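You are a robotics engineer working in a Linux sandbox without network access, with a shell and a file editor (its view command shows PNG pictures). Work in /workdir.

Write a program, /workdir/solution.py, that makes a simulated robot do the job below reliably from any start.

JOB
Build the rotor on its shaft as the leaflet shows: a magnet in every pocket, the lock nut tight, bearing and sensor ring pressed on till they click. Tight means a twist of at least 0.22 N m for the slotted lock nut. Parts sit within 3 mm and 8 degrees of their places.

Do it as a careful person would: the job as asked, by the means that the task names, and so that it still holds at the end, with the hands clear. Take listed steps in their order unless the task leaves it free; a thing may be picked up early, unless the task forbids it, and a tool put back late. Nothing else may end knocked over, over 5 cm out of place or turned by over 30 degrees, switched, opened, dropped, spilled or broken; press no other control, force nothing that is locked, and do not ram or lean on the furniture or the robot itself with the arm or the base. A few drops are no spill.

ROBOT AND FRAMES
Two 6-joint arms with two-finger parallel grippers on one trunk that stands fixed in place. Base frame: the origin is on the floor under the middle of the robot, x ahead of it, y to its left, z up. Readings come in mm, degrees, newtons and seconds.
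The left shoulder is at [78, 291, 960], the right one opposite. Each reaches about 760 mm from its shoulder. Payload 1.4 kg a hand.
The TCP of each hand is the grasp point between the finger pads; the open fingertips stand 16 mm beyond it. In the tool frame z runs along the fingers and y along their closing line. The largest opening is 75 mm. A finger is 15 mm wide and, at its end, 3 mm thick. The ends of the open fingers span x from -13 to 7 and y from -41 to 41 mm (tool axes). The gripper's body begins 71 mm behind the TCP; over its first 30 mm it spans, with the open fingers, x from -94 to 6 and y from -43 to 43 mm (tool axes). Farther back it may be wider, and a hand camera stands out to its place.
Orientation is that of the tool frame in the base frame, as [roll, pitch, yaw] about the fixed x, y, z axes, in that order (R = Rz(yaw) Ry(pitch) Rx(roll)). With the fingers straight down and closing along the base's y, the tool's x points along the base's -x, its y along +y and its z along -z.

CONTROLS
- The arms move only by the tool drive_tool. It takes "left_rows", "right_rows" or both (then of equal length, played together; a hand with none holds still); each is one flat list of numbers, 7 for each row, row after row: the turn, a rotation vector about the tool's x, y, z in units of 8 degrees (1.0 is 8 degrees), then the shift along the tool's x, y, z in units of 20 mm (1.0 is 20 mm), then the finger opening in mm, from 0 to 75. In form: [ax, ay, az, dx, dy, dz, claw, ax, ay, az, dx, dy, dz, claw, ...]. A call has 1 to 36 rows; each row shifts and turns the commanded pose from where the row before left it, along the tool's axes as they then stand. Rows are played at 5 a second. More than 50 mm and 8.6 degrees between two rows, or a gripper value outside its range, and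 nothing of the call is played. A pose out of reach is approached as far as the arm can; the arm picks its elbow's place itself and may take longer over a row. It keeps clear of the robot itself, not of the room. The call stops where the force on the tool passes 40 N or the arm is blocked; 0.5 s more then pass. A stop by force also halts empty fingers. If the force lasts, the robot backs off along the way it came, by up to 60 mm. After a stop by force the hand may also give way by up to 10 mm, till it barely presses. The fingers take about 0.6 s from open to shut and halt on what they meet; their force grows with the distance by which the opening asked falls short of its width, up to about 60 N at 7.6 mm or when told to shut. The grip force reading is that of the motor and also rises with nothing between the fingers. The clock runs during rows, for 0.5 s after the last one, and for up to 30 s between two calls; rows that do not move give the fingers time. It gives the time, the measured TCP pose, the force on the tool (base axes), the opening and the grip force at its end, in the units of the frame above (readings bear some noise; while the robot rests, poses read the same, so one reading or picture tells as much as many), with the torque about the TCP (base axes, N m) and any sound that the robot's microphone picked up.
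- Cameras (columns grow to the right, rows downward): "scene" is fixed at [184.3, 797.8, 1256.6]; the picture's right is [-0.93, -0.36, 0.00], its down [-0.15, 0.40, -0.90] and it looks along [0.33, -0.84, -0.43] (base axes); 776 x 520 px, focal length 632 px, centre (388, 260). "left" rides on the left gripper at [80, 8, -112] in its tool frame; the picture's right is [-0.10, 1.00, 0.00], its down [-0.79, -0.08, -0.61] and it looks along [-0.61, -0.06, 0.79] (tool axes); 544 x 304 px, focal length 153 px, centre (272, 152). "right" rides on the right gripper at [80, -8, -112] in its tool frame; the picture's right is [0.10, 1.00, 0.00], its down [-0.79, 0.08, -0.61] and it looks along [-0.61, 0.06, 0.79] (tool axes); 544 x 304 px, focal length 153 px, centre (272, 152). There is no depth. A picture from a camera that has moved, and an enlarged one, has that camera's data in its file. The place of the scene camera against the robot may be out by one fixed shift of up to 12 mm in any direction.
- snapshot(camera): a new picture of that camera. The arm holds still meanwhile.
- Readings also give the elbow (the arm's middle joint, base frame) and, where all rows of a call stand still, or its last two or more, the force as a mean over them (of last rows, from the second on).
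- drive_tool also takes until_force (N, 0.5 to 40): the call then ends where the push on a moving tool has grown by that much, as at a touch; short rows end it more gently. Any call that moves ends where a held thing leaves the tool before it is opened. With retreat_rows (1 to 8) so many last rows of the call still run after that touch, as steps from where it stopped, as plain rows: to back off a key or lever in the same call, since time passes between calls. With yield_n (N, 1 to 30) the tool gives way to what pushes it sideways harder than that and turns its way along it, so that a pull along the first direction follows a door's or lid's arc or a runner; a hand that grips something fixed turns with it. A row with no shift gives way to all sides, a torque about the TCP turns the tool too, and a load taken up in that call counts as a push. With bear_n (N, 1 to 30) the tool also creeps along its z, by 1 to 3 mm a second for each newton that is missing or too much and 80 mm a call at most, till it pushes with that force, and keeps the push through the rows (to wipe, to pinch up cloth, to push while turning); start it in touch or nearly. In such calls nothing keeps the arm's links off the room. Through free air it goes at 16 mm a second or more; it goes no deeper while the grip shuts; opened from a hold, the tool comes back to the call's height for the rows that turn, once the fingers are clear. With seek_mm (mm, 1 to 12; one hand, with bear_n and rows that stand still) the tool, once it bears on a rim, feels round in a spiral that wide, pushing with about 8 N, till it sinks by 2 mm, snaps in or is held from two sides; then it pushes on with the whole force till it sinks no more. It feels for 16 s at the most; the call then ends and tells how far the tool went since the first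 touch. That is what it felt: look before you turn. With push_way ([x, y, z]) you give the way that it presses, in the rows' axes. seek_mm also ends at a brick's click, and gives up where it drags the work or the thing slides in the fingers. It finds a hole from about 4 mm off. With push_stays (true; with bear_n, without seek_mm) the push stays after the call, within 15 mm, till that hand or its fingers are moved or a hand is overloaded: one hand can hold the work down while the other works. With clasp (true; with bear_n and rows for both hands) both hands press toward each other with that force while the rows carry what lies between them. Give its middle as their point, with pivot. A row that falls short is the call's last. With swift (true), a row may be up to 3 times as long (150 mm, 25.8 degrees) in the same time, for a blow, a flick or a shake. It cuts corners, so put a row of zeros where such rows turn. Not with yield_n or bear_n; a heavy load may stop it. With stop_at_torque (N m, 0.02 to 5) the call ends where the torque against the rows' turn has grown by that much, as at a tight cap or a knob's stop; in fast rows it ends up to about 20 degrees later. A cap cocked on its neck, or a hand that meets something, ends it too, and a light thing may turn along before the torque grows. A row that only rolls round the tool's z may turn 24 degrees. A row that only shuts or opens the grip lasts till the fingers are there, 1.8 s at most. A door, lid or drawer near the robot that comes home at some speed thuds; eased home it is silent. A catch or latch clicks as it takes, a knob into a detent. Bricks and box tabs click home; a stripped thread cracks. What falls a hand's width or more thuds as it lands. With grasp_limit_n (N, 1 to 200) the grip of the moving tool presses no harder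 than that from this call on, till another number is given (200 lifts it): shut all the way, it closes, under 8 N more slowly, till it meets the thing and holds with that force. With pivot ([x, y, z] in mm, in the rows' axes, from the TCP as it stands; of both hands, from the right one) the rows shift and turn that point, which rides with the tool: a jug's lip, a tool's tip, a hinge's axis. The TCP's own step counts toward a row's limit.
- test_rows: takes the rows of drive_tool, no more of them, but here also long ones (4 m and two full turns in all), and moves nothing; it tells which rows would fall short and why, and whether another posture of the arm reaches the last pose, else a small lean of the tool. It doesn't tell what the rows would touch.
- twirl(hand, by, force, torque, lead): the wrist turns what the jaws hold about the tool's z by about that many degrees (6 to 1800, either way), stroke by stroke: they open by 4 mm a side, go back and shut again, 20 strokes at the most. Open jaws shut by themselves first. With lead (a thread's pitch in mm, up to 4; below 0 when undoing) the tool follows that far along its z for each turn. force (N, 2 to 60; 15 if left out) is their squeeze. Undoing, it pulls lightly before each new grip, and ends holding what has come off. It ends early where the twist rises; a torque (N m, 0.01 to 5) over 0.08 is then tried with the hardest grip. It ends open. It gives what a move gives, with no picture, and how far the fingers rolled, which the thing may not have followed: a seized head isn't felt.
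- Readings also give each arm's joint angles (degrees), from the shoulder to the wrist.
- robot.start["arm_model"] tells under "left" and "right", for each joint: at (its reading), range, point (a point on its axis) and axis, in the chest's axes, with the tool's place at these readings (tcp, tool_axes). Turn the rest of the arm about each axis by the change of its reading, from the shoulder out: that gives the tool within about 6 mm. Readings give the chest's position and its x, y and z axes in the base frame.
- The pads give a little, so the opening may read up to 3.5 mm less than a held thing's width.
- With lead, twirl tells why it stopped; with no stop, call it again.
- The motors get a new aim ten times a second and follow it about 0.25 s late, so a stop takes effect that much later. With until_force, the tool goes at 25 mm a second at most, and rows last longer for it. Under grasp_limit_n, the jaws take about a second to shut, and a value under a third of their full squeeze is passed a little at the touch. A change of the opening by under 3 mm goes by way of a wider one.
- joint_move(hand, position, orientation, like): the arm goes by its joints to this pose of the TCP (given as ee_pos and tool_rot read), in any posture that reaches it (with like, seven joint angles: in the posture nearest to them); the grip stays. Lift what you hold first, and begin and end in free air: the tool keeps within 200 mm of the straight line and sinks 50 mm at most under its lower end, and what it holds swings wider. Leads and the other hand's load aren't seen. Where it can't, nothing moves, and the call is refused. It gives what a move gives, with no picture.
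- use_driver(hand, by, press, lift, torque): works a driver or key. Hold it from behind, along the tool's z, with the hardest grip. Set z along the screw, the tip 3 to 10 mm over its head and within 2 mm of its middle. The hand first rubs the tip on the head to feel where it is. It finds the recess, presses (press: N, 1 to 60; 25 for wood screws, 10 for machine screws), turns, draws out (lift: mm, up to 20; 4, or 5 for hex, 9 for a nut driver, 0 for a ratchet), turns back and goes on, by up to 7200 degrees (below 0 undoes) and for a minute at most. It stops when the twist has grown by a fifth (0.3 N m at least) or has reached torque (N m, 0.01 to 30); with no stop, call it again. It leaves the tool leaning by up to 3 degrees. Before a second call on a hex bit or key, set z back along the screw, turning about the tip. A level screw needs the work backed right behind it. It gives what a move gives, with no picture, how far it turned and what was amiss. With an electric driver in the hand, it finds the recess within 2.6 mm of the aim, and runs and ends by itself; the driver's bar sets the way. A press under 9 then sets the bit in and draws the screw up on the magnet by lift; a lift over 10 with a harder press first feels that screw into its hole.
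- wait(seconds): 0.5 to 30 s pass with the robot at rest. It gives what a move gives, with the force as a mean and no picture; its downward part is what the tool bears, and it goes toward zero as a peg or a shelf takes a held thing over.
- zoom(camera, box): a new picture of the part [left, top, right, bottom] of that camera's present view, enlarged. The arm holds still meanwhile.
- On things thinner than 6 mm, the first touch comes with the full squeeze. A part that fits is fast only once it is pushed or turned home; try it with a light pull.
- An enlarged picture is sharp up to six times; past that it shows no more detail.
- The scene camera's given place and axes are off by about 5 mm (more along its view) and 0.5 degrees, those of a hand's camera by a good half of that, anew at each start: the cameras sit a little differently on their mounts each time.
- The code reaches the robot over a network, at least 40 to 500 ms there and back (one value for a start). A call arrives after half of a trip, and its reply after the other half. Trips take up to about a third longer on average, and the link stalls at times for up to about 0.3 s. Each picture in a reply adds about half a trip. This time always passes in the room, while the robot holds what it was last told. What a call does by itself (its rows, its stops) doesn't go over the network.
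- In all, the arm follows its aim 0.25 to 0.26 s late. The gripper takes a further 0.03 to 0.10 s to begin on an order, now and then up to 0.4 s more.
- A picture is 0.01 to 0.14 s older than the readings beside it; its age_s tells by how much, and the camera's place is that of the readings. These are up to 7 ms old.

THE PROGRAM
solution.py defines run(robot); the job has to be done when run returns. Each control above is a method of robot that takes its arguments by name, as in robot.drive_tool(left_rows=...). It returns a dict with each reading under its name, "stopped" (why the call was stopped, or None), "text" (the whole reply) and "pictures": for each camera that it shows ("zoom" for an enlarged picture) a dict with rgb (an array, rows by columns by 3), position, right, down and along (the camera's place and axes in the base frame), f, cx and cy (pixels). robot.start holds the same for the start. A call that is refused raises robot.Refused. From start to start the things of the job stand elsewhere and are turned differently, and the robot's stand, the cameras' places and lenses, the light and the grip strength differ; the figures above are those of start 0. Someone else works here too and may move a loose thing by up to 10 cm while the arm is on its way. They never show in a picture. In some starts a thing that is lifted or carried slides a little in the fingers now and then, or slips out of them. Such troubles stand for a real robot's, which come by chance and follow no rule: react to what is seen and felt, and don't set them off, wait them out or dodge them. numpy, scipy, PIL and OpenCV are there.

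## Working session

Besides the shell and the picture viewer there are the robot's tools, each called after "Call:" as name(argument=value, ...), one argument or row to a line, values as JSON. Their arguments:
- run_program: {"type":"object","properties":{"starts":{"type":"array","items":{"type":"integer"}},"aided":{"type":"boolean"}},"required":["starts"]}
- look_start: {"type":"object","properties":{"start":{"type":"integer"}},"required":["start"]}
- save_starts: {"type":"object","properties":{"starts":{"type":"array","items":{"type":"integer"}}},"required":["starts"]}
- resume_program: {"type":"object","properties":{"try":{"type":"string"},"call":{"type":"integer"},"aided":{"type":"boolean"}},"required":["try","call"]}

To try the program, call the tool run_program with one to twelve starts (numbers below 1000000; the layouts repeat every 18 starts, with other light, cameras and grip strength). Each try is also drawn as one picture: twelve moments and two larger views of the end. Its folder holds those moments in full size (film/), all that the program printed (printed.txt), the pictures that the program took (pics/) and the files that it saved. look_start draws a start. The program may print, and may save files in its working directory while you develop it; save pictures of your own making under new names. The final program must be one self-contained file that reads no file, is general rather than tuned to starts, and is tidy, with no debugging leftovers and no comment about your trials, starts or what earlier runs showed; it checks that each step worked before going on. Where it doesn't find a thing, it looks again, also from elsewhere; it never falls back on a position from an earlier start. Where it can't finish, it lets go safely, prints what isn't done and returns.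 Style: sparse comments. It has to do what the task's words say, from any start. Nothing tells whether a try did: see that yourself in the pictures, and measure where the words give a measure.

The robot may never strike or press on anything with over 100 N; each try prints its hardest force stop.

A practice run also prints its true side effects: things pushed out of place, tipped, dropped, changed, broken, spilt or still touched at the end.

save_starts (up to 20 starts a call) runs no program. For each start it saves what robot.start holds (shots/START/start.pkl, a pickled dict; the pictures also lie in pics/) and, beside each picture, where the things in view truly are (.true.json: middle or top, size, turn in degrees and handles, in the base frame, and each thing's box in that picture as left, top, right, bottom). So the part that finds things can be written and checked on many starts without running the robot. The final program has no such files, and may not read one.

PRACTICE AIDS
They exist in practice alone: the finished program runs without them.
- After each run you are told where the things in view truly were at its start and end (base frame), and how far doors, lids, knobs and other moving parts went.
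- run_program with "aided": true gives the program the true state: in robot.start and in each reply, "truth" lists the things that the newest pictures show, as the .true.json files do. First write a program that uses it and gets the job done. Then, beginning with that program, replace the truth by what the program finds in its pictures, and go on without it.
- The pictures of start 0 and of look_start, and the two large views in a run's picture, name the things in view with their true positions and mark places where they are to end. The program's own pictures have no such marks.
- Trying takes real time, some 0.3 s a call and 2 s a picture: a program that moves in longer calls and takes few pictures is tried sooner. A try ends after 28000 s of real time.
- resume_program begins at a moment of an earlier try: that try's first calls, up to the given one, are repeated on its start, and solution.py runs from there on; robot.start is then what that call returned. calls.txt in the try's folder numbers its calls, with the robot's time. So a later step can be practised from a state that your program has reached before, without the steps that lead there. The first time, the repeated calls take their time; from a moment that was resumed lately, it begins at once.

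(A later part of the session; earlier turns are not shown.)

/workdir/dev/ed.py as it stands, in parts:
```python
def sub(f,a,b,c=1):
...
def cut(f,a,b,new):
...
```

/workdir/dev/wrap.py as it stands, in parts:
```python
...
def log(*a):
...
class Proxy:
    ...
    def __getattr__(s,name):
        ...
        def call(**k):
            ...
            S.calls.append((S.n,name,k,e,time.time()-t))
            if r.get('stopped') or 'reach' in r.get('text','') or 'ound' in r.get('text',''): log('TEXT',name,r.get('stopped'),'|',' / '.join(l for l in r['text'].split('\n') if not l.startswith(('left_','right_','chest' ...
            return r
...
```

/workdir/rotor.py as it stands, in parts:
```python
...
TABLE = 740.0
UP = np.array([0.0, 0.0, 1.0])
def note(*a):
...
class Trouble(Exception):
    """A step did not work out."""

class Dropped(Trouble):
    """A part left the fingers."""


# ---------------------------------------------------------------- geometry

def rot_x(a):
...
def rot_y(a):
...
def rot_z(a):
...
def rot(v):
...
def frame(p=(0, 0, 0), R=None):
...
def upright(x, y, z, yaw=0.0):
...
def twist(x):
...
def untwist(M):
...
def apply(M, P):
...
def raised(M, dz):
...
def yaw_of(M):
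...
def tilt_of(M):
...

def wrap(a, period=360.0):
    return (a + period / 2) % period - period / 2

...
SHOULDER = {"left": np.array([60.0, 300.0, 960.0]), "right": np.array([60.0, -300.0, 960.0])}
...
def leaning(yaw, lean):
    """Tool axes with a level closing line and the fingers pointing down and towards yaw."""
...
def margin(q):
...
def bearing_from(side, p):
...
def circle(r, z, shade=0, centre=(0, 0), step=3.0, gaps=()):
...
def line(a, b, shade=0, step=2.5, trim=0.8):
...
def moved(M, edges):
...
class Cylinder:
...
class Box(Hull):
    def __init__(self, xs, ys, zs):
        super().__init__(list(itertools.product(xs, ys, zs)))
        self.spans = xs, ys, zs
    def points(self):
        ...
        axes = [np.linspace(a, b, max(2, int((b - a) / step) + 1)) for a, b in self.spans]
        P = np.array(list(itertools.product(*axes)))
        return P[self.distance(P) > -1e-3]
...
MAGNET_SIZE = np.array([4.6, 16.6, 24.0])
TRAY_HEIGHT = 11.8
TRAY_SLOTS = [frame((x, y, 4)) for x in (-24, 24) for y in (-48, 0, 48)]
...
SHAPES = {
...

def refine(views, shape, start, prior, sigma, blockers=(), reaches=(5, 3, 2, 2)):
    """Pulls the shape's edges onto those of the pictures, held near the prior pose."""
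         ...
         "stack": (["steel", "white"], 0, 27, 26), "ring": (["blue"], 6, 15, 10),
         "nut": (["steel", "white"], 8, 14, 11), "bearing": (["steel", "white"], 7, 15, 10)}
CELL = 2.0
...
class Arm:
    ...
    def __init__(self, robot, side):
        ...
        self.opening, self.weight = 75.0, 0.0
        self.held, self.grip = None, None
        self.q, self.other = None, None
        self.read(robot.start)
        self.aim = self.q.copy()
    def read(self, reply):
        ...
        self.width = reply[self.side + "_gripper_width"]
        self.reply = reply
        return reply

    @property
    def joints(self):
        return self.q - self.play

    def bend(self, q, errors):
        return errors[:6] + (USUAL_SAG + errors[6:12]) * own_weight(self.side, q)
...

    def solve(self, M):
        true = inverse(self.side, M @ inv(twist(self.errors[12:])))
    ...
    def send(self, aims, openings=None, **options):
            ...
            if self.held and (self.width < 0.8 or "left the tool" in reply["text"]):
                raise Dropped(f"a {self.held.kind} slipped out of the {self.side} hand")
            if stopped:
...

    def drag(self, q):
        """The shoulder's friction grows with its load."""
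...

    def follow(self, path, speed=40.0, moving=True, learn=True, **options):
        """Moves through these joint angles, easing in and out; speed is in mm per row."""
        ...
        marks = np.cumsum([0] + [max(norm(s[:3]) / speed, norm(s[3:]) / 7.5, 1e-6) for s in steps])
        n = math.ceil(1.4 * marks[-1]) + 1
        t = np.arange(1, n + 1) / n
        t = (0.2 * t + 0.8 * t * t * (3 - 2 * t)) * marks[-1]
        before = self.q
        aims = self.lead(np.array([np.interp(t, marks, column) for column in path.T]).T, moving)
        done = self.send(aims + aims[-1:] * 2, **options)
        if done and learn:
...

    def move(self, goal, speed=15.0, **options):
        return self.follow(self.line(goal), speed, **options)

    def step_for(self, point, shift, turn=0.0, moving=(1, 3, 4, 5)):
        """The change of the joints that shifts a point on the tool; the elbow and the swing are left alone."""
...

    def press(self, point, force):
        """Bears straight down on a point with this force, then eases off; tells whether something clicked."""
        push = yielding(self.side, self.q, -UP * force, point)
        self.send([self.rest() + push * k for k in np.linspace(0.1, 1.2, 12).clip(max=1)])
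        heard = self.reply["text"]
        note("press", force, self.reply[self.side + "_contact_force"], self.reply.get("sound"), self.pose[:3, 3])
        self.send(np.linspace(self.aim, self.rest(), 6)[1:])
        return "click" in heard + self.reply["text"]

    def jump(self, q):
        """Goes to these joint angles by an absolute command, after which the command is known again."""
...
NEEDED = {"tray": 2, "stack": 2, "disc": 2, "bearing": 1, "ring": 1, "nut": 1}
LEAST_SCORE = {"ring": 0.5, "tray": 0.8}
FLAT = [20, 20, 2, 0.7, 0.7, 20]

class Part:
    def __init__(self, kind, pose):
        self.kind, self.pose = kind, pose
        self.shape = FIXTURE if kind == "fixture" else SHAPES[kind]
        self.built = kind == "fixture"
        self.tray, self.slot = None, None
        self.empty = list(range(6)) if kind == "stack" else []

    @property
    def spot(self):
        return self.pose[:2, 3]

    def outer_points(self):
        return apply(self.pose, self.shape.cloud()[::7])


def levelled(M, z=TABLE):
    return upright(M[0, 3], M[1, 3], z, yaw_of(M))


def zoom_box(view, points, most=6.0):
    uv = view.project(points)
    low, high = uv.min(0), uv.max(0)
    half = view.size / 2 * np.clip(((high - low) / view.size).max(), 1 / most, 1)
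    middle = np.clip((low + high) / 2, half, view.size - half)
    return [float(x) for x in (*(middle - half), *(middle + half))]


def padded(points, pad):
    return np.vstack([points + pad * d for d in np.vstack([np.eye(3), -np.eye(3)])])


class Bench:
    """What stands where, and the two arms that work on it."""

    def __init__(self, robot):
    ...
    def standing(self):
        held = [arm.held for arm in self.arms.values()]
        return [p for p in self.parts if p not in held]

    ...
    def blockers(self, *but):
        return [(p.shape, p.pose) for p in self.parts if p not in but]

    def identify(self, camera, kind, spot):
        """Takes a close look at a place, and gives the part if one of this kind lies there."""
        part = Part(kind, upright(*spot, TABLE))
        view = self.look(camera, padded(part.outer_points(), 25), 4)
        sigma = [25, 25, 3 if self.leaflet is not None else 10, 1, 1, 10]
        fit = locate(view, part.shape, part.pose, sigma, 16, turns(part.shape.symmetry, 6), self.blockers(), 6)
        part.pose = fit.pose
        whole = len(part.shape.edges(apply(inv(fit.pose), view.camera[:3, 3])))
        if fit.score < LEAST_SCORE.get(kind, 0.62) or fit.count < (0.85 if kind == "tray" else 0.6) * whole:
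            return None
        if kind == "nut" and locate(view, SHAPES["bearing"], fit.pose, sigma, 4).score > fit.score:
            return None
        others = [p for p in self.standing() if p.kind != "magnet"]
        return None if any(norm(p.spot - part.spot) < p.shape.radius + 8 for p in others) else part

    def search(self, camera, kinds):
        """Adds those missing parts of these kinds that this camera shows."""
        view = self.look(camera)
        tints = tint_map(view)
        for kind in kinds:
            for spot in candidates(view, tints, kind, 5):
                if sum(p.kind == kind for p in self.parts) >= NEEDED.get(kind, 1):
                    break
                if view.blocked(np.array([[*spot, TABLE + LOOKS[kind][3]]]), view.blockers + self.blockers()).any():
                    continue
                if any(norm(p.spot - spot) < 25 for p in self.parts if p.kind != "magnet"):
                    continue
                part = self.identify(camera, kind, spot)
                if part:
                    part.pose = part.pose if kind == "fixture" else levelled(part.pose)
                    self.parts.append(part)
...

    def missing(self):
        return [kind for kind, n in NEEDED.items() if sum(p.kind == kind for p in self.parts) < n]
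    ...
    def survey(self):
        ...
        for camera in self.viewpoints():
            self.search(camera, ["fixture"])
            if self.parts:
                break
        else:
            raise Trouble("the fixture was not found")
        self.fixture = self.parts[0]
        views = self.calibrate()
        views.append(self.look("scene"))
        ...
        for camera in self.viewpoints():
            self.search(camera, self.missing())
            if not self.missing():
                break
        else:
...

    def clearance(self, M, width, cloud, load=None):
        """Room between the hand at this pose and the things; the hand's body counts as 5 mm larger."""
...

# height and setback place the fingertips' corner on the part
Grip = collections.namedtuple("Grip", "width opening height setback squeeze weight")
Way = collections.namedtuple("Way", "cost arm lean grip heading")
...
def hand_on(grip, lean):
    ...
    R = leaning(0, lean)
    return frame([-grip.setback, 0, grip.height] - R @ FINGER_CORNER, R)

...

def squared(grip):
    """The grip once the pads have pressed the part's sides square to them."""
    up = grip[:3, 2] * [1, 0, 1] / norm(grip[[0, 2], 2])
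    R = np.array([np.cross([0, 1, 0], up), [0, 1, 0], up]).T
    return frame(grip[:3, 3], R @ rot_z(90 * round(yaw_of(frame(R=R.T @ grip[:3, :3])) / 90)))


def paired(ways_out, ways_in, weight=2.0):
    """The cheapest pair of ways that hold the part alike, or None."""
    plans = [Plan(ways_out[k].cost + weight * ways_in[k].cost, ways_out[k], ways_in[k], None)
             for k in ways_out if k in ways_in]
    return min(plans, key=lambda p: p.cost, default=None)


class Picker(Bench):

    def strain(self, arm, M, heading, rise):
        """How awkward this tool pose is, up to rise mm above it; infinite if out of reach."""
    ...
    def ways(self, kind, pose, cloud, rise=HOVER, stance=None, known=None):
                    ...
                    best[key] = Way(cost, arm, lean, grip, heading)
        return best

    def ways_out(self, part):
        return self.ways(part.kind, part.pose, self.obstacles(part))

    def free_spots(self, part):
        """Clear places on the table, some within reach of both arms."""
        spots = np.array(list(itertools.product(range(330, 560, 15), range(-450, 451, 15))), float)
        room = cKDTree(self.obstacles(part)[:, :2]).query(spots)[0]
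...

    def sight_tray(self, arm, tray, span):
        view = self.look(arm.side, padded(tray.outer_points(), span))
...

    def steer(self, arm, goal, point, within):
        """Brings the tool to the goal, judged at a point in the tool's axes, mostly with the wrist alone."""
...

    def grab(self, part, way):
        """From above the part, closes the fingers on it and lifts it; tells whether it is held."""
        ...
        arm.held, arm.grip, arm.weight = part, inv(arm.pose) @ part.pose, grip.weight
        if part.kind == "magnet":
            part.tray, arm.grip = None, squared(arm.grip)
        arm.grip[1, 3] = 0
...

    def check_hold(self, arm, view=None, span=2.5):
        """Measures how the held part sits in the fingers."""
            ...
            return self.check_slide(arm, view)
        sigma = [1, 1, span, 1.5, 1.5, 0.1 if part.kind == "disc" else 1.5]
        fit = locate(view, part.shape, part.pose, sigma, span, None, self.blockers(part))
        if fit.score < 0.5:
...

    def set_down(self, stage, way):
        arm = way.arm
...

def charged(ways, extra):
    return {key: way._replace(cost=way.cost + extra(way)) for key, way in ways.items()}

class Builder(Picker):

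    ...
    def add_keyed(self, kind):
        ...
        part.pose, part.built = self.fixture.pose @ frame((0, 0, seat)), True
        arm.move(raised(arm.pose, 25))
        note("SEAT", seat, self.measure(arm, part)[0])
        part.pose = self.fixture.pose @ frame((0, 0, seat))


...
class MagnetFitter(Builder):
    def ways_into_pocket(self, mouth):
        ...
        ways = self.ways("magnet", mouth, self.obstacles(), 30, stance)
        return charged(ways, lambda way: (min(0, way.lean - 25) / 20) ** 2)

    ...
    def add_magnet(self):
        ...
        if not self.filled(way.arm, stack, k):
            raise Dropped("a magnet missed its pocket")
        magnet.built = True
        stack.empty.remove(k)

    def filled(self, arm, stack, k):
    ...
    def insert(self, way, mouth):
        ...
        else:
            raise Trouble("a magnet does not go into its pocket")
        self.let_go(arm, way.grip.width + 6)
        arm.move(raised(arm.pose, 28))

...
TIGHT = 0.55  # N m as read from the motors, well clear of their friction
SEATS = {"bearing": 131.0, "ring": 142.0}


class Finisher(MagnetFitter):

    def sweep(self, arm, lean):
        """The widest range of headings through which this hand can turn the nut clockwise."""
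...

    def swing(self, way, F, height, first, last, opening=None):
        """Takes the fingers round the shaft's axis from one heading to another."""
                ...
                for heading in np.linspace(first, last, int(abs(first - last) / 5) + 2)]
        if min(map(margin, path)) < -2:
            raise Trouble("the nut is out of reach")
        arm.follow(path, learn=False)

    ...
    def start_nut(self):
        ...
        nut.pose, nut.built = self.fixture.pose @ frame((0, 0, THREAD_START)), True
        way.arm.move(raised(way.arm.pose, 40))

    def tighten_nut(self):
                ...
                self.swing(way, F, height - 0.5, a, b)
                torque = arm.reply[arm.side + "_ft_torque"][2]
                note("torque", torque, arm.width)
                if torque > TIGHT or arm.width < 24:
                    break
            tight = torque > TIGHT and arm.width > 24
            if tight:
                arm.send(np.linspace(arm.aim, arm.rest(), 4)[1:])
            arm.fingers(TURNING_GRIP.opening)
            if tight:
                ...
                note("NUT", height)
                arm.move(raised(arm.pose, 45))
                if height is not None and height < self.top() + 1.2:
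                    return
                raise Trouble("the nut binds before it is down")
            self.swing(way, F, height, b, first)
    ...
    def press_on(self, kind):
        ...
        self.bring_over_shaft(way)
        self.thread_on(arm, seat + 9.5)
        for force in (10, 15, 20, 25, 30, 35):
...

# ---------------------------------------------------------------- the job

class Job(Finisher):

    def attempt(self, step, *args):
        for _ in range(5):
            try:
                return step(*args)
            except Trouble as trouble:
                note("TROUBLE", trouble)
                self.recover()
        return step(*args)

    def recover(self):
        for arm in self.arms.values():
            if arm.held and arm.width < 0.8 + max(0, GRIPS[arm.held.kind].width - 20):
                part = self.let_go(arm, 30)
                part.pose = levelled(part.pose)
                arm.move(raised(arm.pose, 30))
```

View /workdir/v/a.png

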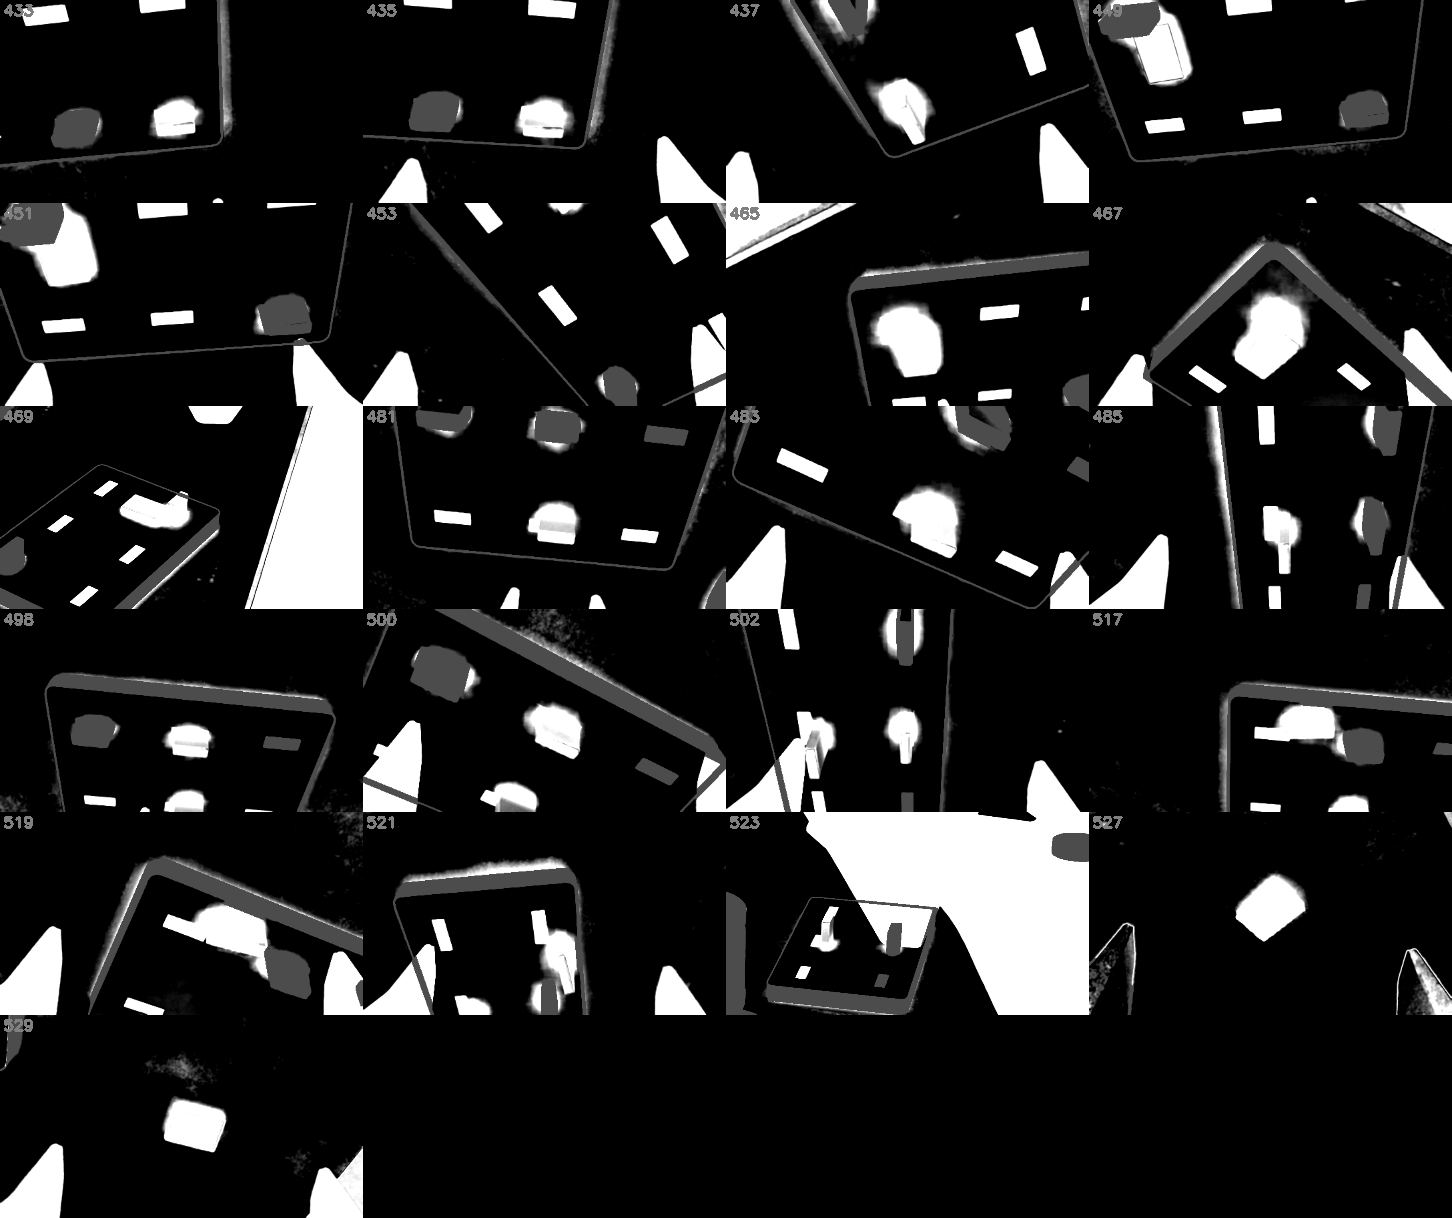

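```bash
cd /workdir; cp -r src dev/src_c5a; python3 - <<'EOF'
import sys;sys.path.insert(0,'dev')
from ed import *
# ---- geometry
sub('src/a_geom.py','''class Dropped(Trouble):
    """A part left the fingers."""


''','')
sub('src/a_geom.py','''def wrap(a,''','''def headed(grip):
    """A frame in the tool's axes, turned about its z till its x is along the hand's heading."""
    return grip @ upright(0, 0, 0, math.degrees(math.atan2(-grip[1, 0], grip[1, 1])))


def lattice(*axes):
    return np.array(list(itertools.product(*axes)), float)


def wrap(a,''')
sub('src/b_shapes.py','super().__init__(list(itertools.product(xs, ys, zs)))','super().__init__(lattice(xs, ys, zs))')
sub('src/b_shapes.py','P = np.array(list(itertools.product(*axes)))','P = lattice(*axes)')
# ---- vision
sub('src/c_vision.py','''def refine(''','''def spread(pose, across, up, tilt, yaw):
    """Uncertainties given in the room's axes, as a covariance in the axes of this pose."""
    R = np.kron(np.eye(2), pose[:3, :3])
    return R.T @ np.diag(np.array([across, across, up, tilt, tilt, yaw]) ** 2.0) @ R


def refine(''')
sub('src/d_survey.py','''"bearing": (["steel", "white"], 7, 15, 10)}''','''"bearing": (["steel", "white"], 7, 15, 10),
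         "magnet": (["steel", "white"], 0, 9, 4)}''')
# ---- arm
cut('src/e_arm.py','    @property\n    def facing','    def solve','''    @property
    def facing(self):
        return headed(self.grip)

''')
sub('src/e_arm.py','''        self.held, self.grip = None, None
''','''        self.held, self.grip = None, None
        self.clicked = False
''')
sub('src/e_arm.py','''        self.reply = reply
        return reply
''','''        self.torque = reply[self.side + "_ft_torque"][2]
        self.clicked |= any(word in str(reply.get("heard")) for word in ("snap", "click"))
        return reply
''')
sub('src/e_arm.py','''                raise Dropped(f"a {self.held.kind} slipped out of the {self.side} hand")''','''                part = self.unload()
                part.lose()
                raise Trouble(f"a {part.kind} slipped out of the {self.side} hand")''')
sub('src/e_arm.py','''    def drag(self, q):''','''    def unload(self):
        part, part.pose = self.held, self.pose @ self.grip
        self.held, self.weight = None, 0.0
        return part

    def drag(self, q):''')
cut('src/e_arm.py','    def press(','    def jump','''    def press(self, point, force):
        """Bears straight down on a point with this force, then eases off."""
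        push = yielding(self.side, self.q, -UP * force, point)
        self.send([self.rest() + push * k for k in np.linspace(0.1, 1.2, 12).clip(max=1)])
        self.ease()

    def ease(self):
        self.send(np.linspace(self.aim, self.rest(), 5)[1:])

''')
sub('src/e_arm.py','def follow(self, path, speed=40.0, moving=True, learn=True, **options):','def follow(self, path, speed=40.0, moving=True, learn=True, ease=0.8):')
sub('src/e_arm.py','n = math.ceil(1.4 * marks[-1]) + 1','n = math.ceil((1 + ease / 2) * marks[-1]) + 1')
sub('src/e_arm.py','t = (0.2 * t + 0.8 * t * t * (3 - 2 * t)) * marks[-1]','t = ((1 - ease) * t + ease * t * t * (3 - 2 * t)) * marks[-1]')
sub('src/e_arm.py','done = self.send(aims + aims[-1:] * 2, **options)','done = self.send(aims + aims[-1:] * 2)')
cut('src/e_arm.py','    def move(','    def step_for','''    def move(self, goal, speed=15.0, learn=True):
        return self.follow(self.line(goal), speed, learn=learn)

    def rise(self, by):
        """Goes straight up, or as nearly so as the arm can."""
        try:
            self.move(raised(self.pose, by))
        except Trouble:
            self.follow([self.joints - np.eye(6)[1] * self.drift(np.zeros(3))[1] * by], 15)

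''')
# ---- bench
cut('src/f_job.py','FLAT = ','def zoom_box','''

class Part:
    def __init__(self, kind, pose):
        self.kind, self.pose = kind, pose
        self.shape = FIXTURE if kind == "fixture" else SHAPES[kind]
        self.built, self.lost = kind == "fixture", False
        self.tray, self.slot = None, None
        self.empty = list(range(6)) if kind == "stack" else []
        self.tried = []

    @property
    def middle(self):
        return apply(self.pose, UP * self.shape.height / 2)

    @property
    def spot(self):
        return self.middle[:2]

    @property
    def askew(self):
        return tilt_of(self.pose) > 5

    def lose(self):
        self.lost, self.tray = True, None

    def outer_points(self):
        return apply(self.pose, self.shape.cloud()[::7])


def levelled(M, z=TABLE):
    return upright(M[0, 3], M[1, 3], z, yaw_of(M))


''')
sub('src/f_job.py','return [p for p in self.parts if p not in held]','return [p for p in self.parts if p not in held and not p.lost]')
sub('src/f_job.py','for p in self.parts if p not in but]\n\n    def identify','for p in self.parts if p not in but and not p.lost]\n\n    def identify')
cut('src/f_job.py','    def identify','    def missing','''    def identify(self, camera, kind, spot):
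        """Takes a close look at a place, and gives the pose if a thing of this kind lies there."""
        part = Part(kind, upright(*spot, TABLE))
        variants, symmetry = turns(part.shape.symmetry, 6), part.shape.symmetry
        if kind == "magnet":
            variants = [V @ frame(UP * height / 2) @ base @ frame(-MAGNET_MIDDLE)
                        for V in turns(symmetry, 10) for base, height in zip(LYING, MAGNET_SIZE)]
        view = self.look(camera, padded(part.outer_points(), 25), 6 if kind == "magnet" else 4)
        sigma = [25, 25, 3 if self.leaflet is not None else 10, 1, 1, 10] if kind != "magnet" else [5] * 6
        fit = locate(view, part.shape, part.pose, sigma, 16, variants, self.blockers(), 6)
        whole = len(part.shape.edges(apply(inv(fit.pose), view.camera[:3, 3])))
        if fit.score < LEAST_SCORE.get(kind, 0.62) or fit.count < (0.85 if kind == "tray" else 0.6) * whole:
            return None
        if kind == "nut" and locate(view, SHAPES["bearing"], fit.pose, sigma, 4).score > fit.score:
            return None
        others = [p for p in self.standing() if p.kind != "magnet"]
        return None if any(norm(p.spot - fit.pose[:2, 3]) < p.shape.radius + 8 for p in others) else fit.pose

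    def search(self, camera, kind, view):
        """The poses of things of this kind that the camera shows and that are not known yet."""
        for spot in candidates(view, tint_map(view), kind, 25 if kind == "magnet" else 5):
            if view.blocked(np.array([[*spot, TABLE + LOOKS[kind][3]]]), view.blockers + self.blockers()).any():
                continue
            if any(norm(p.spot - spot) < (12 if p.kind == "magnet" else 25) for p in self.standing()):
                continue
            pose = self.identify(camera, kind, spot)
            if pose is not None:
                yield pose

''')
sub('src/f_job.py','''            self.search(camera, ["fixture"])
            if self.parts:
                break
        else:
            raise Trouble("the fixture was not found")
        self.fixture = self.parts[0]
''','''            pose = next(self.search(camera, "fixture", self.look(camera)), None)
            if pose is not None:
                break
        else:
            raise Trouble("the fixture was not found")
        self.fixture = Part("fixture", pose)
        self.parts = [self.fixture]
''')
sub('src/f_job.py','''            self.search(camera, self.missing())
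            if not self.missing():
''','''            view = self.look(camera)
            for kind in self.missing():
                for pose in self.search(camera, kind, view):
                    self.parts.append(Part(kind, levelled(pose)))
                    if kind not in self.missing():
                        break
            if not self.missing():
''')
sub('src/f_job.py','LEAST_SCORE = {"ring": 0.5, "tray": 0.8}','LEAST_SCORE = {"ring": 0.5, "tray": 0.8, "magnet": 0.52}')
sub('src/f_job.py','''    def clearance(''','''    def floor(self, spot):
        """The height of whatever is uppermost at this spot."""
        cloud = self.obstacles()
        return cloud[norm(cloud[:, :2] - spot, axis=1) < 4.5, 2].max(initial=TABLE)

    def clearance(''')
sub('src/b_shapes.py','''TRAY_HEIGHT = 11.8''','''MAGNET_MIDDLE = UP * 12
LYING = [frame(R=R) for R in (rot_y(90), rot_x(90), np.eye(3))]  # with its x, y or z upright
TRAY_HEIGHT = 11.8''')
# ---- picking
sub('src/g_pick.py','''# height and setback place the fingertips' corner on the part
Grip = collections.namedtuple("Grip", "width opening height setback squeeze weight")''','''# height, setback and aside place the fingertips' corner, from the middle of the part's foot
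Grip = collections.namedtuple("Grip", "width opening height setback squeeze weight aside", defaults=[0.0])''')
sub('src/g_pick.py','frame([-grip.setback, 0, grip.height]','frame([-grip.setback, grip.aside, grip.height]')
cut('src/g_pick.py','def squared','def paired','''def squared(grip):
    """A magnet's pose in the hand once the pads have pressed its sides square to them."""
    k = np.argmax(abs(grip[1, :3]))
    R = rot(np.degrees(np.cross(grip[:3, k], [0, np.sign(grip[1, k]), 0]))) @ grip[:3, :3]
    return frame(apply(grip, MAGNET_MIDDLE) * [1, 0, 1], R) @ frame(-MAGNET_MIDDLE)


def charged(ways, extra):
    return {key: way._replace(cost=way.cost + extra(way)) for key, way in ways.items()}


def repeats(way, tried):
    """A charge for ways that resemble those that came to nothing."""
    return sum(4.0 for t in tried if t.arm is way.arm and abs(t.lean - way.lean) < 8 and abs(wrap(t.heading - way.heading)) < 20)


''')
cut('src/h_build.py','def charged','class Builder','')
sub('src/g_pick.py','return self.ways(part.kind, part.pose, self.obstacles(part))','return charged(self.ways(part.kind, part.pose, self.obstacles(part)), lambda way: repeats(way, part.tried))')
sub('src/g_pick.py','spots = np.array(list(itertools.product(range(330, 560, 15), range(-450, 451, 15))), float)','spots = lattice(range(330, 560, 15), range(-450, 451, 15))')
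cut('src/g_pick.py','    def sight_tray','    def steer','''    def sight_tray(self, view, tray, span):
        sigma = [span, span, 3, 0.7, 0.7, span / 2]
        fit = locate(view, SLOTTED_TRAY, tray.pose, sigma, span, turns(12, 4) if span > 8 else None, self.blockers(tray))
        return fit.pose if fit.score > 0.6 and fit.count > 50 else None

    def move_tray(self, tray, pose):
        tray.pose = pose
        for magnet in self.parts:
            if magnet.tray is tray:
                magnet.pose = pose @ magnet.slot

    def sight(self, arm, part, span=14.0):
        """Measures a resting part from this hand; a magnet on a tray is measured by its tray."""
        if part.tray:
            pose = self.sight_tray(self.look(arm.side, padded(part.tray.outer_points(), span)), part.tray, span)
            if pose is not None:
                self.move_tray(part.tray, pose)
            return pose is not None
        view = self.look(arm.side, padded(part.outer_points(), span + 4), 5)
        variants = turns(part.shape.symmetry, 6) if span > 8 and part.kind != "magnet" else None
        sigma = spread(part.pose, span, 0.7 if part.kind == "magnet" else 1.5, 0.5, 4)
        fit = locate(view, part.shape, part.pose, sigma, span, variants, self.blockers(part), 6)
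        if fit.score < LEAST_SCORE.get(part.kind, 0.62) - 0.07 or fit.count < 40:
            return False
        part.pose = fit.pose if part.askew else levelled(fit.pose, fit.pose[2, 3])
        return True

    def approach(self, part, way):
        """Brings the open hand over the part and measures it; gives the way as it now lies, or None if it has moved."""
        arm, planned = way.arm, part.pose
        self.travel(arm, arm.solve(raised(hand_at(planned, way), HOVER)), way.grip.opening)
        if not self.sight(arm, part):
            part.tried.append(way)
            (part.tray or part).lose()
            raise Trouble(f"a {part.kind} is not where it was")
        turn = yaw_of(part.pose @ inv(planned)) if part.kind in GRIP_ANGLES and not part.askew else 0
        if abs(turn) < 6 and norm((part.pose - planned)[:2, 3]) < 10:
            return way._replace(heading=way.heading + turn)

    def fetch(self, part, ways_in):
        """Gets a part into a hand so that it suits one of the ways to put it in; gives that way."""
        for _ in range(6):
            plan = self.plan(part, ways_in)
            note("PLAN", part.kind, plan.cost, plan.pick.arm.side, plan.pick[2], plan.pick.grip.width, plan.pick.heading,
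                 plan.put.heading, plan.stage is not None and plan.stage[:2, 3])
            way = self.approach(part, plan.pick)
            if way:
                self.grab(part, way)
                if plan.stage is None:
                    return plan.put
                self.set_down(way.arm, facing(plan.stage, plan.put))
        raise Trouble(f"a {part.kind} could not be picked up")

''')
cut('src/g_pick.py','    def grab','    def check_hold','''    def headroom(self, p):
        """How far a thing at this place has to rise to be clear of its support and of the shaft."""
        near = norm(p[:2] - self.fixture.spot) < 45
        return max(35.0, TABLE + SHAFT_TOP + 14 - p[2] if near else 0.0)

    def grab(self, part, way):
        """From above the part, closes the fingers on it and lifts it."""
        arm, grip = way.arm, way.grip
        arm.move(raised(hand_at(part.pose, way), part.outer_points()[:, 2].max() - part.pose[2, 3] - grip.height + 5))
        if not part.tray:
            self.sight(arm, part, 6)
        goal = hand_at(part.pose, way)
        arm.move(raised(goal, 1.5), 8)
        self.steer(arm, goal, FINGER_CORNER, 1.2)
        arm.fingers(0, grip.squeeze)
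        note("width", arm.width)
        if not max(0.8, grip.width - (3 if part.kind == "magnet" else 5)) < arm.width < grip.width + 1.5:
            part.tried.append(way)
            part.lose()
            raise Trouble(f"the fingers missed a {part.kind}")
        if part.tray and way.lean <= 35:
            self.sight(arm, part, 5)
        arm.held, arm.grip, arm.weight = part, inv(arm.pose) @ part.pose, grip.weight
        part.tray, part.tried = None, []
        if part.kind == "magnet":
            arm.grip = squared(arm.grip)
        else:
            arm.grip[1, 3] = 0
        arm.rise(self.headroom(part.pose[:3, 3]))
        self.check_hold(arm, span=6)

''')
sub('src/g_pick.py','''        sigma = [1, 1, span, 1.5, 1.5, 0.1 if part.kind == "disc" else 1.5]
''','''        sigma = [1, 1, span, 1.5, 1.5, 0.1 if part.kind == "disc" else 1.5] if not part.askew else [2, 2, span, 6, 6, 2]
''')
sub('src/g_pick.py','''        if part.kind == "magnet":
            return self.check_slide(arm, view)''','''        if part.kind == "magnet":
            return part.askew or self.check_slide(arm, view)''')
cut('src/g_pick.py','    def set_down',None,'''    def set_down(self, arm, place, base=None):
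        """Rests the held part at this place, whose x is the hand's heading: on its foot, or on another base."""
        def foot():
            return headed(arm.grip if base is None else arm.grip @ base)

        self.travel(arm, arm.solve(raised(place, 30) @ inv(foot())))
        self.check_hold(arm, span=6)
        arm.move(raised(place, 3) @ inv(foot()), 8)
        for _ in range(3):
            height = (arm.pose @ foot())[2, 3] - TABLE
            if height > -0.3:
                arm.lower(foot()[:3, 3], height + 1.5)
        rest = levelled(arm.pose @ foot()) @ inv(foot()) @ arm.grip
        self.let_go(arm, arm.width + 14).pose = rest
        arm.rise(35)

    def let_go(self, arm, opening):
        part = arm.unload()
        arm.send([arm.rest()] * 5, [0.0] * 2 + [min(float(opening), 75.0)] * 3)
        return part


''')
sub('src/i_magnets.py','''            raise Dropped("a magnet missed its pocket")
        magnet.built = True
        stack.empty.remove(k)
''','''            magnet.lose()
            raise Trouble("a magnet missed its pocket")
        self.note_filled(magnet, stack, k)

    def note_filled(self, magnet, stack, k):
        magnet.pose, magnet.built = raised(mouth_of(stack.pose, k), -MAGNET_SIZE[2]), True
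        stack.empty.remove(k)
''')
sub('src/i_magnets.py','''        return charged(ways, lambda way: (min(0, way.lean - 25) / 20) ** 2)''','''        return charged(ways, lambda way: (min(0, way.lean - 25) / 20) ** 2 + repeats(way, self.top_stack().tried))''')
sub('src/i_magnets.py','''        else:
            raise Trouble("a magnet does not go''','''        else:
            self.top_stack().tried.append(way)
            raise Trouble("a magnet does not go''')
sub('src/i_magnets.py','arm.move(raised(arm.pose, 28))','arm.rise(28)')
sub('src/h_build.py','arm.move(raised(arm.pose, 25))','arm.rise(25)')
sub('src/h_build.py','''        note("SEAT", seat, self.measure(arm, part)[0])
        part.pose = self.fixture.pose @ frame((0, 0, seat))
''','''        height, _ = self.measure(arm, part)
        note("SEAT", seat, height)
        if height is None or height > seat + 1.8:
            part.built = False
            part.lose()
            raise Trouble(f"a {kind} is not seen on its seat")
        part.pose = self.fixture.pose @ frame((0, 0, seat))
''')
# ---- nut etc
sub('src/j_nut.py','{"bearing": 131.0, "ring": 142.0}','{"bearing": 131.7, "ring": 143.3}')
sub('src/j_nut.py','def swing(self, way, F, height, first, last, opening=None):','def swing(self, way, F, height, first, last):')
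sub('src/j_nut.py','''        if min(map(margin, path)) < -2:
            raise Trouble("the nut is out of reach")
        arm.follow(path, learn=False)''','''        arm.follow([q for q in path if q is not None], learn=False, ease=0.2)''')
sub('src/j_nut.py','way.arm.move(raised(way.arm.pose, 40))','way.arm.rise(40)')
sub('src/j_nut.py','''                torque = arm.reply[arm.side + "_ft_torque"][2]
                note("torque", torque, arm.width)
                if torque > TIGHT or arm.width < 24:
                    break
            tight = torque > TIGHT and arm.width > 24
            if tight:
                arm.send(np.linspace(arm.aim, arm.rest(), 4)[1:])
''','''                note("torque", arm.torque, arm.width)
                if arm.torque > TIGHT or arm.width < 24:
                    break
            tight = arm.torque > TIGHT and arm.width > 24
            if tight:
                arm.ease()
''')
sub('src/j_nut.py','''                arm.move(raised(arm.pose, 45))
                if height is not None and height < self.top() + 1.2:
                    return
''','''                arm.rise(45)
                if height is not None and height < self.top() + 1.2:
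                    self.tight = True
                    return
''')
sub('src/j_nut.py','''class Finisher(MagnetFitter):
''','''class Finisher(MagnetFitter):
    tight = False
''')
cut('src/j_nut.py','        self.thread_on(arm, seat + 9.5)',None,'''        arm.clicked = False
        self.thread_on(arm, seat + 6)
        for force in (13, 18, 25, 32):
            arm.press(arm.grip[:3, 3], force)
            note("PRESSED", force, arm.clicked)
            if arm.clicked:
                break
        self.let_go(arm, way.grip.opening)
        height, _ = self.measure(arm, part)
        note("SEAT", height)
        arm.rise(35)
        if not arm.clicked and (height is None or height > seat + 0.8):
            part.lose()
            raise Trouble(f"the {kind} does not click home")
        part.pose, part.built = self.fixture.pose @ frame((0, 0, seat)), True


''')
open('src/k_fallen.py','w').write('''# ---------------------------------------------------------------- things that have fallen or been moved

ATTITUDES = [rot_z(yaw) @ rot_y(pitch) @ rot_x(roll)
             for pitch, step in ((0, 15), (15, 15), (30, 15), (45, 15), (60, 30), (75, 45), (90, 180))
             for roll in range(0, 180, step) for yaw in range(0, 360 if pitch % 90 else 180, 15)]
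TIPS = [twist([0, 0, 0, *rot_z(a)[:2, 0] * tilt, 0]) for tilt in (8, 16, 25, 35) for a in range(0, 360, 30)]
FLIPPED = frame(2 * MAGNET_MIDDLE, rot_x(180))
STANCES = (-41, 56)


def strangeness(view, parts):
    """For each pixel, how unlike the table, a tray or the fixture's base it is."""
    logs = np.log(cv2.GaussianBlur(view.rgb, (0, 0), 1.0) + 8)
    colour = np.dstack([logs.mean(2), logs[..., 0] - logs[..., 1], logs[..., 2] - logs[..., 1]])

    def covered(M, points, grow=0):
        P, mask = apply(M, points), np.zeros(colour.shape[:2], np.uint8)
        if (apply(inv(view.camera), P)[:, 2] > 10).all():
            cv2.fillConvexPoly(mask, cv2.convexHull(view.project(P).clip(-9999, 9999).astype(np.int32)), 1)
        return cv2.dilate(mask, np.ones((2 * grow + 1,) * 2, np.uint8)) > 0

    tops = {"tray": lattice((-40, 40), (-68, 68), [TRAY_HEIGHT]), "fixture": circle(54, 14)[:, :3],
            "stack": circle(28, 26)[:, :3]}
    known, bare, grounds = np.zeros(colour.shape[:2], bool), colour[..., 1] < -0.1, []
    for part in parts:
        whole = np.any([covered(part.pose, solid.points(), 3) for solid in part.shape.solids], 0)
        if part.kind in tops:
            grounds.append((covered(part.pose, tops[part.kind]), 0.2))
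            whole &= ~grounds[-1][0]
        known, bare = known | whole, bare & ~whole
    strange = np.ones(colour.shape[:2], np.float32)
    for mask, leeway in grounds + [(bare, 0.5)]:
        if mask.sum() > 500:
            unlike = norm((colour - np.median(colour[mask], 0)) / [leeway, 0.09, 0.09], axis=2)
            strange = np.where(mask | (leeway > 0.2), np.minimum(strange, (unlike - 0.5) * 1.5), strange)
    return np.where(known, strange.clip(0, 0.3), strange.clip(0, 1)).astype(np.float32)


def strange_places(views, maps, P, blockers):
    """Those of the points round which all the views show something strange."""
    total, count = np.zeros(len(P)), np.zeros(len(P))
    for view, strange in zip(views, maps):
        uv, blur = view.project(P), 4 * view.f / norm(P.mean(0) - view.camera[:3, 3])
        seen = view.inside(uv) & ~view.blocked(P, view.blockers + blockers, 0)
        total += seen * np.log(np.concatenate([view.sample(cv2.GaussianBlur(strange, (0, 0), blur), part)
                                               for part in np.array_split(uv, len(uv) // 30000 + 1)]) + 0.05)
        count += seen
    score = np.exp(total / np.maximum(count, 1)) * (count >= 2) * (0.7 + 0.1 * count)
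    for _ in range(4):
        best = P[score.argmax()]
        if score.max() > 0.45:
            yield P[(norm(P - best, axis=1) < 12) & (score > 0.85 * score.max())].mean(0)
        score[norm(P[:, :2] - best[:2], axis=1) < 16] = 0


def magnet_guesses(views, maps, centre):
    """The poses near this centre whose edges suit all the views best."""
    offsets, tables = lattice(range(-7, 8), range(-7, 8), range(-9, 10)), []
    for view, strange in zip(views, maps):
        uv, k = view.project(centre[None])[0], 1.6 * norm(centre - view.camera[:3, 3]) / view.f
        if view.inside(uv):
            warp = np.c_[k * np.eye(2), 63.5 - k * (uv - 0.5)]
            rgb = cv2.warpAffine(cv2.GaussianBlur(view.rgb, (0, 0), 0.35 / k), warp, (128, 128), borderMode=cv2.BORDER_REPLICATE)
            cx, cy = 64 + k * (view.centre - uv)
            small = View({"rgb": rgb, "f": view.f * k, "cx": cx, "cy": cy}, view.camera)
            edges = np.array(small.responses()) * (0.3 + 0.7 * cv2.dilate(cv2.warpAffine(strange, warp, (128, 128)), None))
            windows = np.lib.stride_tricks.sliding_window_view(np.pad(edges, ((0, 0), (24, 24), (24, 24))), (49, 49), (1, 2))
            tables.append((small, windows, (small.project(centre + offsets) - 40).round().astype(int).clip(0, 48)))
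    guesses = []
    for R in ATTITUDES:
        M, total = frame(centre, R) @ frame(-MAGNET_MIDDLE), np.zeros(len(offsets))
        for small, windows, shifts in tables:
            uv, n, _, _ = small.trace(SHAPES["magnet"], M)
            bins = np.round(np.arctan2(n[::2, 1], n[::2, 0]) * 8 / math.pi).astype(int) % 8
            total += windows[bins, uv[::2, 1].astype(int), uv[::2, 0].astype(int)].mean(0)[shifts[:, 1], shifts[:, 0]]
        guesses.append((total.max(), frame(offsets[total.argmax()]) @ M))
    return [M for _, M in sorted(guesses, key=lambda g: -g[0])[:25]]


def agreement(views, shape, M, sigma, blockers, least=0):
    """Fits a pose to all the views; gives how well each of them, taken alone, bears it out, and the pose."""
    M = refine(views, shape, M, M, sigma, blockers, (7, 5, 3, 3)).pose
    fits = [refine([view], shape, M, M, [0.7, 0.7, 0.7, 1, 1, 1], blockers, (3, 2, 2)) for view in views]
    return sum(f.score * f.count for f in fits) / max(least, 1, sum(f.count for f in fits)), M


def stance_of(grip):
    """The lean at which the hand would hold the part upright."""
    return math.degrees(math.atan2(-grip[0, 2], -grip[2, 2]))


class Tidier(Finisher):

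    def views_of(self, arm, spot, radius):
        """Pictures of a spot from up to three sides, made to agree about a tray that lies there."""
        cloud, views, out = self.obstacles(), [], bearing_from(arm.side, spot)
        floor = min(self.floor(spot), TABLE + self.top())
        trays = [t for t in self.all("tray") if not t.lost and norm(t.spot - spot) < 110]
        stations = sorted(itertools.product(range(30, 220, 15), (5, 20, 35), (95, 140, 185)), key=lambda s: s[0] + 3 * s[1] + s[2])
        for turn in (-50, 0, 50):
            for back, lean, height in stations:
                M = frame([*spot, floor + height] - rot_z(out + turn)[:, 0] * back, leaning(out + turn, lean))
                if margin(arm.solve(M)) > 3 and self.clearance(M, 75, cloud) > 14:
                    self.travel(arm, arm.solve(M), 75)
                    views.append(self.look(arm.side, padded(np.array([[*spot, TABLE + 10], [*spot, floor + 15]]), radius)))
                    break
        for view, tray in itertools.product(views, trays[:1]):
            seen = self.sight_tray(view, tray, 12)
            if seen is not None and view is views[0]:
                self.move_tray(tray, seen)
            elif seen is not None:
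                view.camera = tray.pose @ inv(seen) @ view.camera
        return views

    def find_magnet(self, magnet, views, spot):
        near = [p for p in self.standing() if norm(p.spot - spot) < 190]
        blockers, maps = [(p.shape, p.pose) for p in near], [strangeness(view, near) for view in views]
        body = (magnet.shape.cloud() - MAGNET_MIDDLE) * [0.6, 0.85, 0.85] + MAGNET_MIDDLE

        def rated(M, sigma, bonus=0.0):
            score, M = agreement(views, magnet.shape, M, sigma, blockers, 200)
            P, strange = apply(M, body), [0.0]
            for view, image in zip(views, maps):
                uv = view.project(P)
                strange += list(view.sample(image, uv)[view.inside(uv) & ~view.blocked(P, view.blockers + blockers, 0)])
            return score * np.mean(strange) + bonus, M

        def rested(M):
            k = np.argmax(abs(M[2, :3]))
            middle, R = apply(M, MAGNET_MIDDLE), rot(np.degrees(np.cross(M[:3, k], UP * np.sign(M[2, k])))) @ M[:3, :3]
            return frame([*middle[:2], self.floor(middle[:2]) + MAGNET_SIZE[k] / 2], R) @ frame(-MAGNET_MIDDLE)

        slots = [tray.pose @ slot for tray in near if tray.kind == "tray" for slot in TRAY_SLOTS]
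        slots = [M for M in slots if all(norm(p.spot - M[:2, 3]) > 5 for p in near if p.kind == "magnet")]
        options = [(rated(M, [0.6, 0.6, 0.5, 3, 4, 2], 0.1)[0], M) for M in slots]
        top = int(self.top()) if norm(spot - self.fixture.spot) < 80 else 12
        grid = lattice(range(-60, 61, 3), range(-60, 61, 3), [*range(2, 33, 3), *range(top - 1, top + 16, 3)]) + [*spot, TABLE]
        for centre in strange_places(views, maps, grid, blockers):
            if any(score > 0.65 for score, _ in options):
                break
            loose = [rated(M, [3, 3, 3, 10, 10, 10]) for M in magnet_guesses(views, maps, centre)]
            lying = [rested(M) for _, M in sorted(loose, key=lambda o: -o[0])[:8]]
            options += [o for o in loose if apply(o[1], body)[:, 2].min() > TABLE - 2.5]
            options += [rated(M, spread(M, 3, 0.7, 0.3, 10), 0.08) for M in lying]
        score, M = max(options, key=lambda o: o[0], default=(0, None))
        note("FOUND", score, None if M is None else (apply(M, MAGNET_MIDDLE), M[2, :3]))
        if score < 0.53:
            return False
        magnet.pose = M if M[2, 2] >= 0 else M @ FLIPPED
        for tray in self.all("tray"):
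            if (abs(apply(inv(tray.pose), magnet.middle)[:2]) < [52, 80]).all():
                magnet.tray, magnet.slot = tray, inv(tray.pose) @ magnet.pose
        return True

    def find_round(self, part, views, spot):
        shape, blockers = part.shape, self.blockers()
        starts = [(upright(*spot, z), 45) for z in {TABLE, min(self.floor(spot), TABLE + 26)}]
        if norm(spot - self.fixture.spot) < 45:
            heights = np.arange(self.top(), SHAFT_TOP + 2, 5)
            starts += [(self.fixture.pose @ frame(UP * z), 4) for z in heights]
        fits = [locate(view, shape, M, [span, span, 3, 1, 1, 8], span, turns(shape.symmetry, 8), blockers, 5)
                for view in views[::2] for M, span in starts]
        whole = 0.5 * len(shape.fixed)
        options = [agreement(views, shape, f.pose, [5, 5, 4, 1, 1, 4], blockers, whole) for f in fits]
        score, M = max(options, key=lambda o: o[0])
        for view in views:
            tipped = locate(view, shape, M, [6, 6, 6, 6, 6, 8], 12, TIPS, blockers, 6)
            options.append(agreement(views, shape, tipped.pose, [5, 5, 5, 5, 5, 5], blockers, whole))
        if max(s for s, _ in options) > score + 0.08:
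            score, M = max(options, key=lambda o: o[0])
        note("FOUND", part.kind, score, M[:3, 3], tilt_of(M))
        if score < LEAST_SCORE.get(part.kind, 0.62) - 0.07:
            return False
        part.pose = M if tilt_of(M) > 5 else levelled(M, M[2, 3])
        at = inv(self.fixture.pose) @ M
        if part.kind in GRIP_ANGLES and norm(at[:2, 3]) < 5 and at[2, 3] < self.top() + 1.5 and abs(yaw_of(at)) < 8:
            part.pose, part.built = self.fixture.pose @ frame(UP * self.top()), True
        return True

    def leads(self, part):
        """Spots at which to look for a lost part, the likeliest first."""
        yield part.spot
        for k, camera in enumerate(self.viewpoints()):
            if k == 0:
                for arm in self.arms.values():
                    self.park(arm)
            yield from [Part(part.kind, M).spot for M in self.search(camera, part.kind, self.look(camera))]
            if k == 2:
                places = [apply(t.pose, [0, y, 0])[:2] for t in self.all("tray") for y in (-35, 35)]
                places += [self.fixture.spot + rot_z(a)[:2, 0] * 45 for a in range(0, 360, 90)]
                yield from sorted(places, key=lambda p: norm(p - part.spot))

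    def find_tray(self, tray):
        magnets = [m for m in self.parts if m.tray is tray]
        self.parts = [p for p in self.parts if p not in magnets]
        try:
            pose = next((M for camera in self.viewpoints() for M in self.search(camera, "tray", self.look(camera))), None)
        finally:
            self.parts += magnets
        if pose is not None:
            turn = wrap(yaw_of(pose) - yaw_of(tray.pose), 180)
            self.move_tray(tray, upright(*pose[:2, 3], TABLE, yaw_of(tray.pose) + turn))
        return pose is not None

    def find(self, part):
        if part.kind == "tray":
            return self.find_tray(part)
        if part.kind == "magnet" and norm(part.spot - self.fixture.spot) < 45 and self.all("stack", True):
            stack, arm = self.top_stack(), min(self.arms.values(), key=self.parked)
            for k in stack.empty:
                if self.filled(arm, stack, k):
                    self.note_filled(part, stack, k)
                    return True
        for spot in self.leads(part):
            arms = sorted(self.arms.values(), key=lambda arm: norm(spot - SHOULDER[arm.side][:2]))
            for arm in arms[:2 if norm(spot - self.fixture.spot) < 40 else 1]:
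                views = self.views_of(arm, spot, 55 if part.kind == "magnet" else 45 + part.shape.radius)
                if views and (self.find_magnet if part.kind == "magnet" else self.find_round)(part, views, spot):
                    return True
        return False

    def holds(self, part, pose, cloud, standing_only=False):
        """Ways to take a part in any attitude with a level closing line, each with the part's pose foot first."""
        shape, usual = part.shape, GRIPS[part.kind]
        middle, lowest = apply(pose, UP * shape.height / 2), apply(pose, shape.cloud())[:, 2].min()
        if part.kind == "magnet":
            axes = [(pose[:3, k], MAGNET_SIZE[k]) for k in range(3) if abs(pose[2, k]) < 0.6]
        else:
            axes = [(np.cross(UP, pose[:3, 2]), usual.width)]
        for (axis, width), sign, lean in itertools.product(axes, (1, -1), range(10, 51, 5)):
            heading = math.degrees(math.atan2(-sign * axis[0], sign * axis[1]))
            R = leaning(heading, lean)
            M = pose @ FLIPPED if part.kind == "magnet" and pose[:3, 2] @ R[:, 2] > 0 else pose
            stands = abs(M[:3, 2] @ axis) < 0.5 and STANCES[0] < stance_of(R.T @ M[:3, :3]) < STANCES[1]
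            if standing_only and not stands:
                continue
            corner = apply(M, UP * (usual.height + 3)) if stands else middle
            x, y, z = (np.r_[corner[:2], max(corner[2] - 3, lowest - 0.3)] - M[:3, 3]) @ rot_z(heading)
            grip = usual._replace(width=width, opening=min(75, width + 12), height=z, setback=-x, aside=y)
            for arm in self.arms.values():
                way = Way(0, arm, lean, grip, heading)
                cost = self.strain(arm, hand_at(M, way), heading, HOVER)
                if cost < math.inf:
                    cost += self.crowding(raised(hand_at(M, way), 1.5), grip.opening, cloud, -0.5)
                    yield way._replace(cost=cost + 20 * (not stands) + 40 * axis[2] ** 2 + repeats(way, part.tried)), M

    def put_aside(self, arm):
        """Stands the held part on a clear spot; a magnet that is held badly for that is laid where it can be taken better."""
        part, cloud, base = arm.held, self.obstacles(), None
        if part.kind == "magnet" and (abs(arm.grip[1, 2]) > 0.5 or not STANCES[0] - 4 < stance_of(arm.grip) < STANCES[1] + 4):
            bases = [inv(frame(UP * height / 2) @ turn @ lying @ frame(-MAGNET_MIDDLE))
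                     for lying, height in zip(LYING, MAGNET_SIZE) for turn in (np.eye(4), frame(R=rot_x(180)))]
            base = min(bases, key=lambda b: abs(stance_of(arm.grip @ b) - 15) + 200 * abs((arm.grip @ b)[1, 2]))
        options = []
        for spot, heading in itertools.product(self.free_spots(part), range(0, 360, 15)):
            place = upright(*spot, TABLE, heading)
            M = place @ inv(headed(arm.grip if base is None else arm.grip @ base))
            cost = self.strain(arm, M, heading, 35)
            if cost < math.inf:
                cost += self.crowding(raised(M, 3), arm.width + 14, cloud, 0)
                if base is not None:
                    cost += min((way.cost for way, _ in self.holds(part, M @ arm.grip, cloud, True)), default=50)
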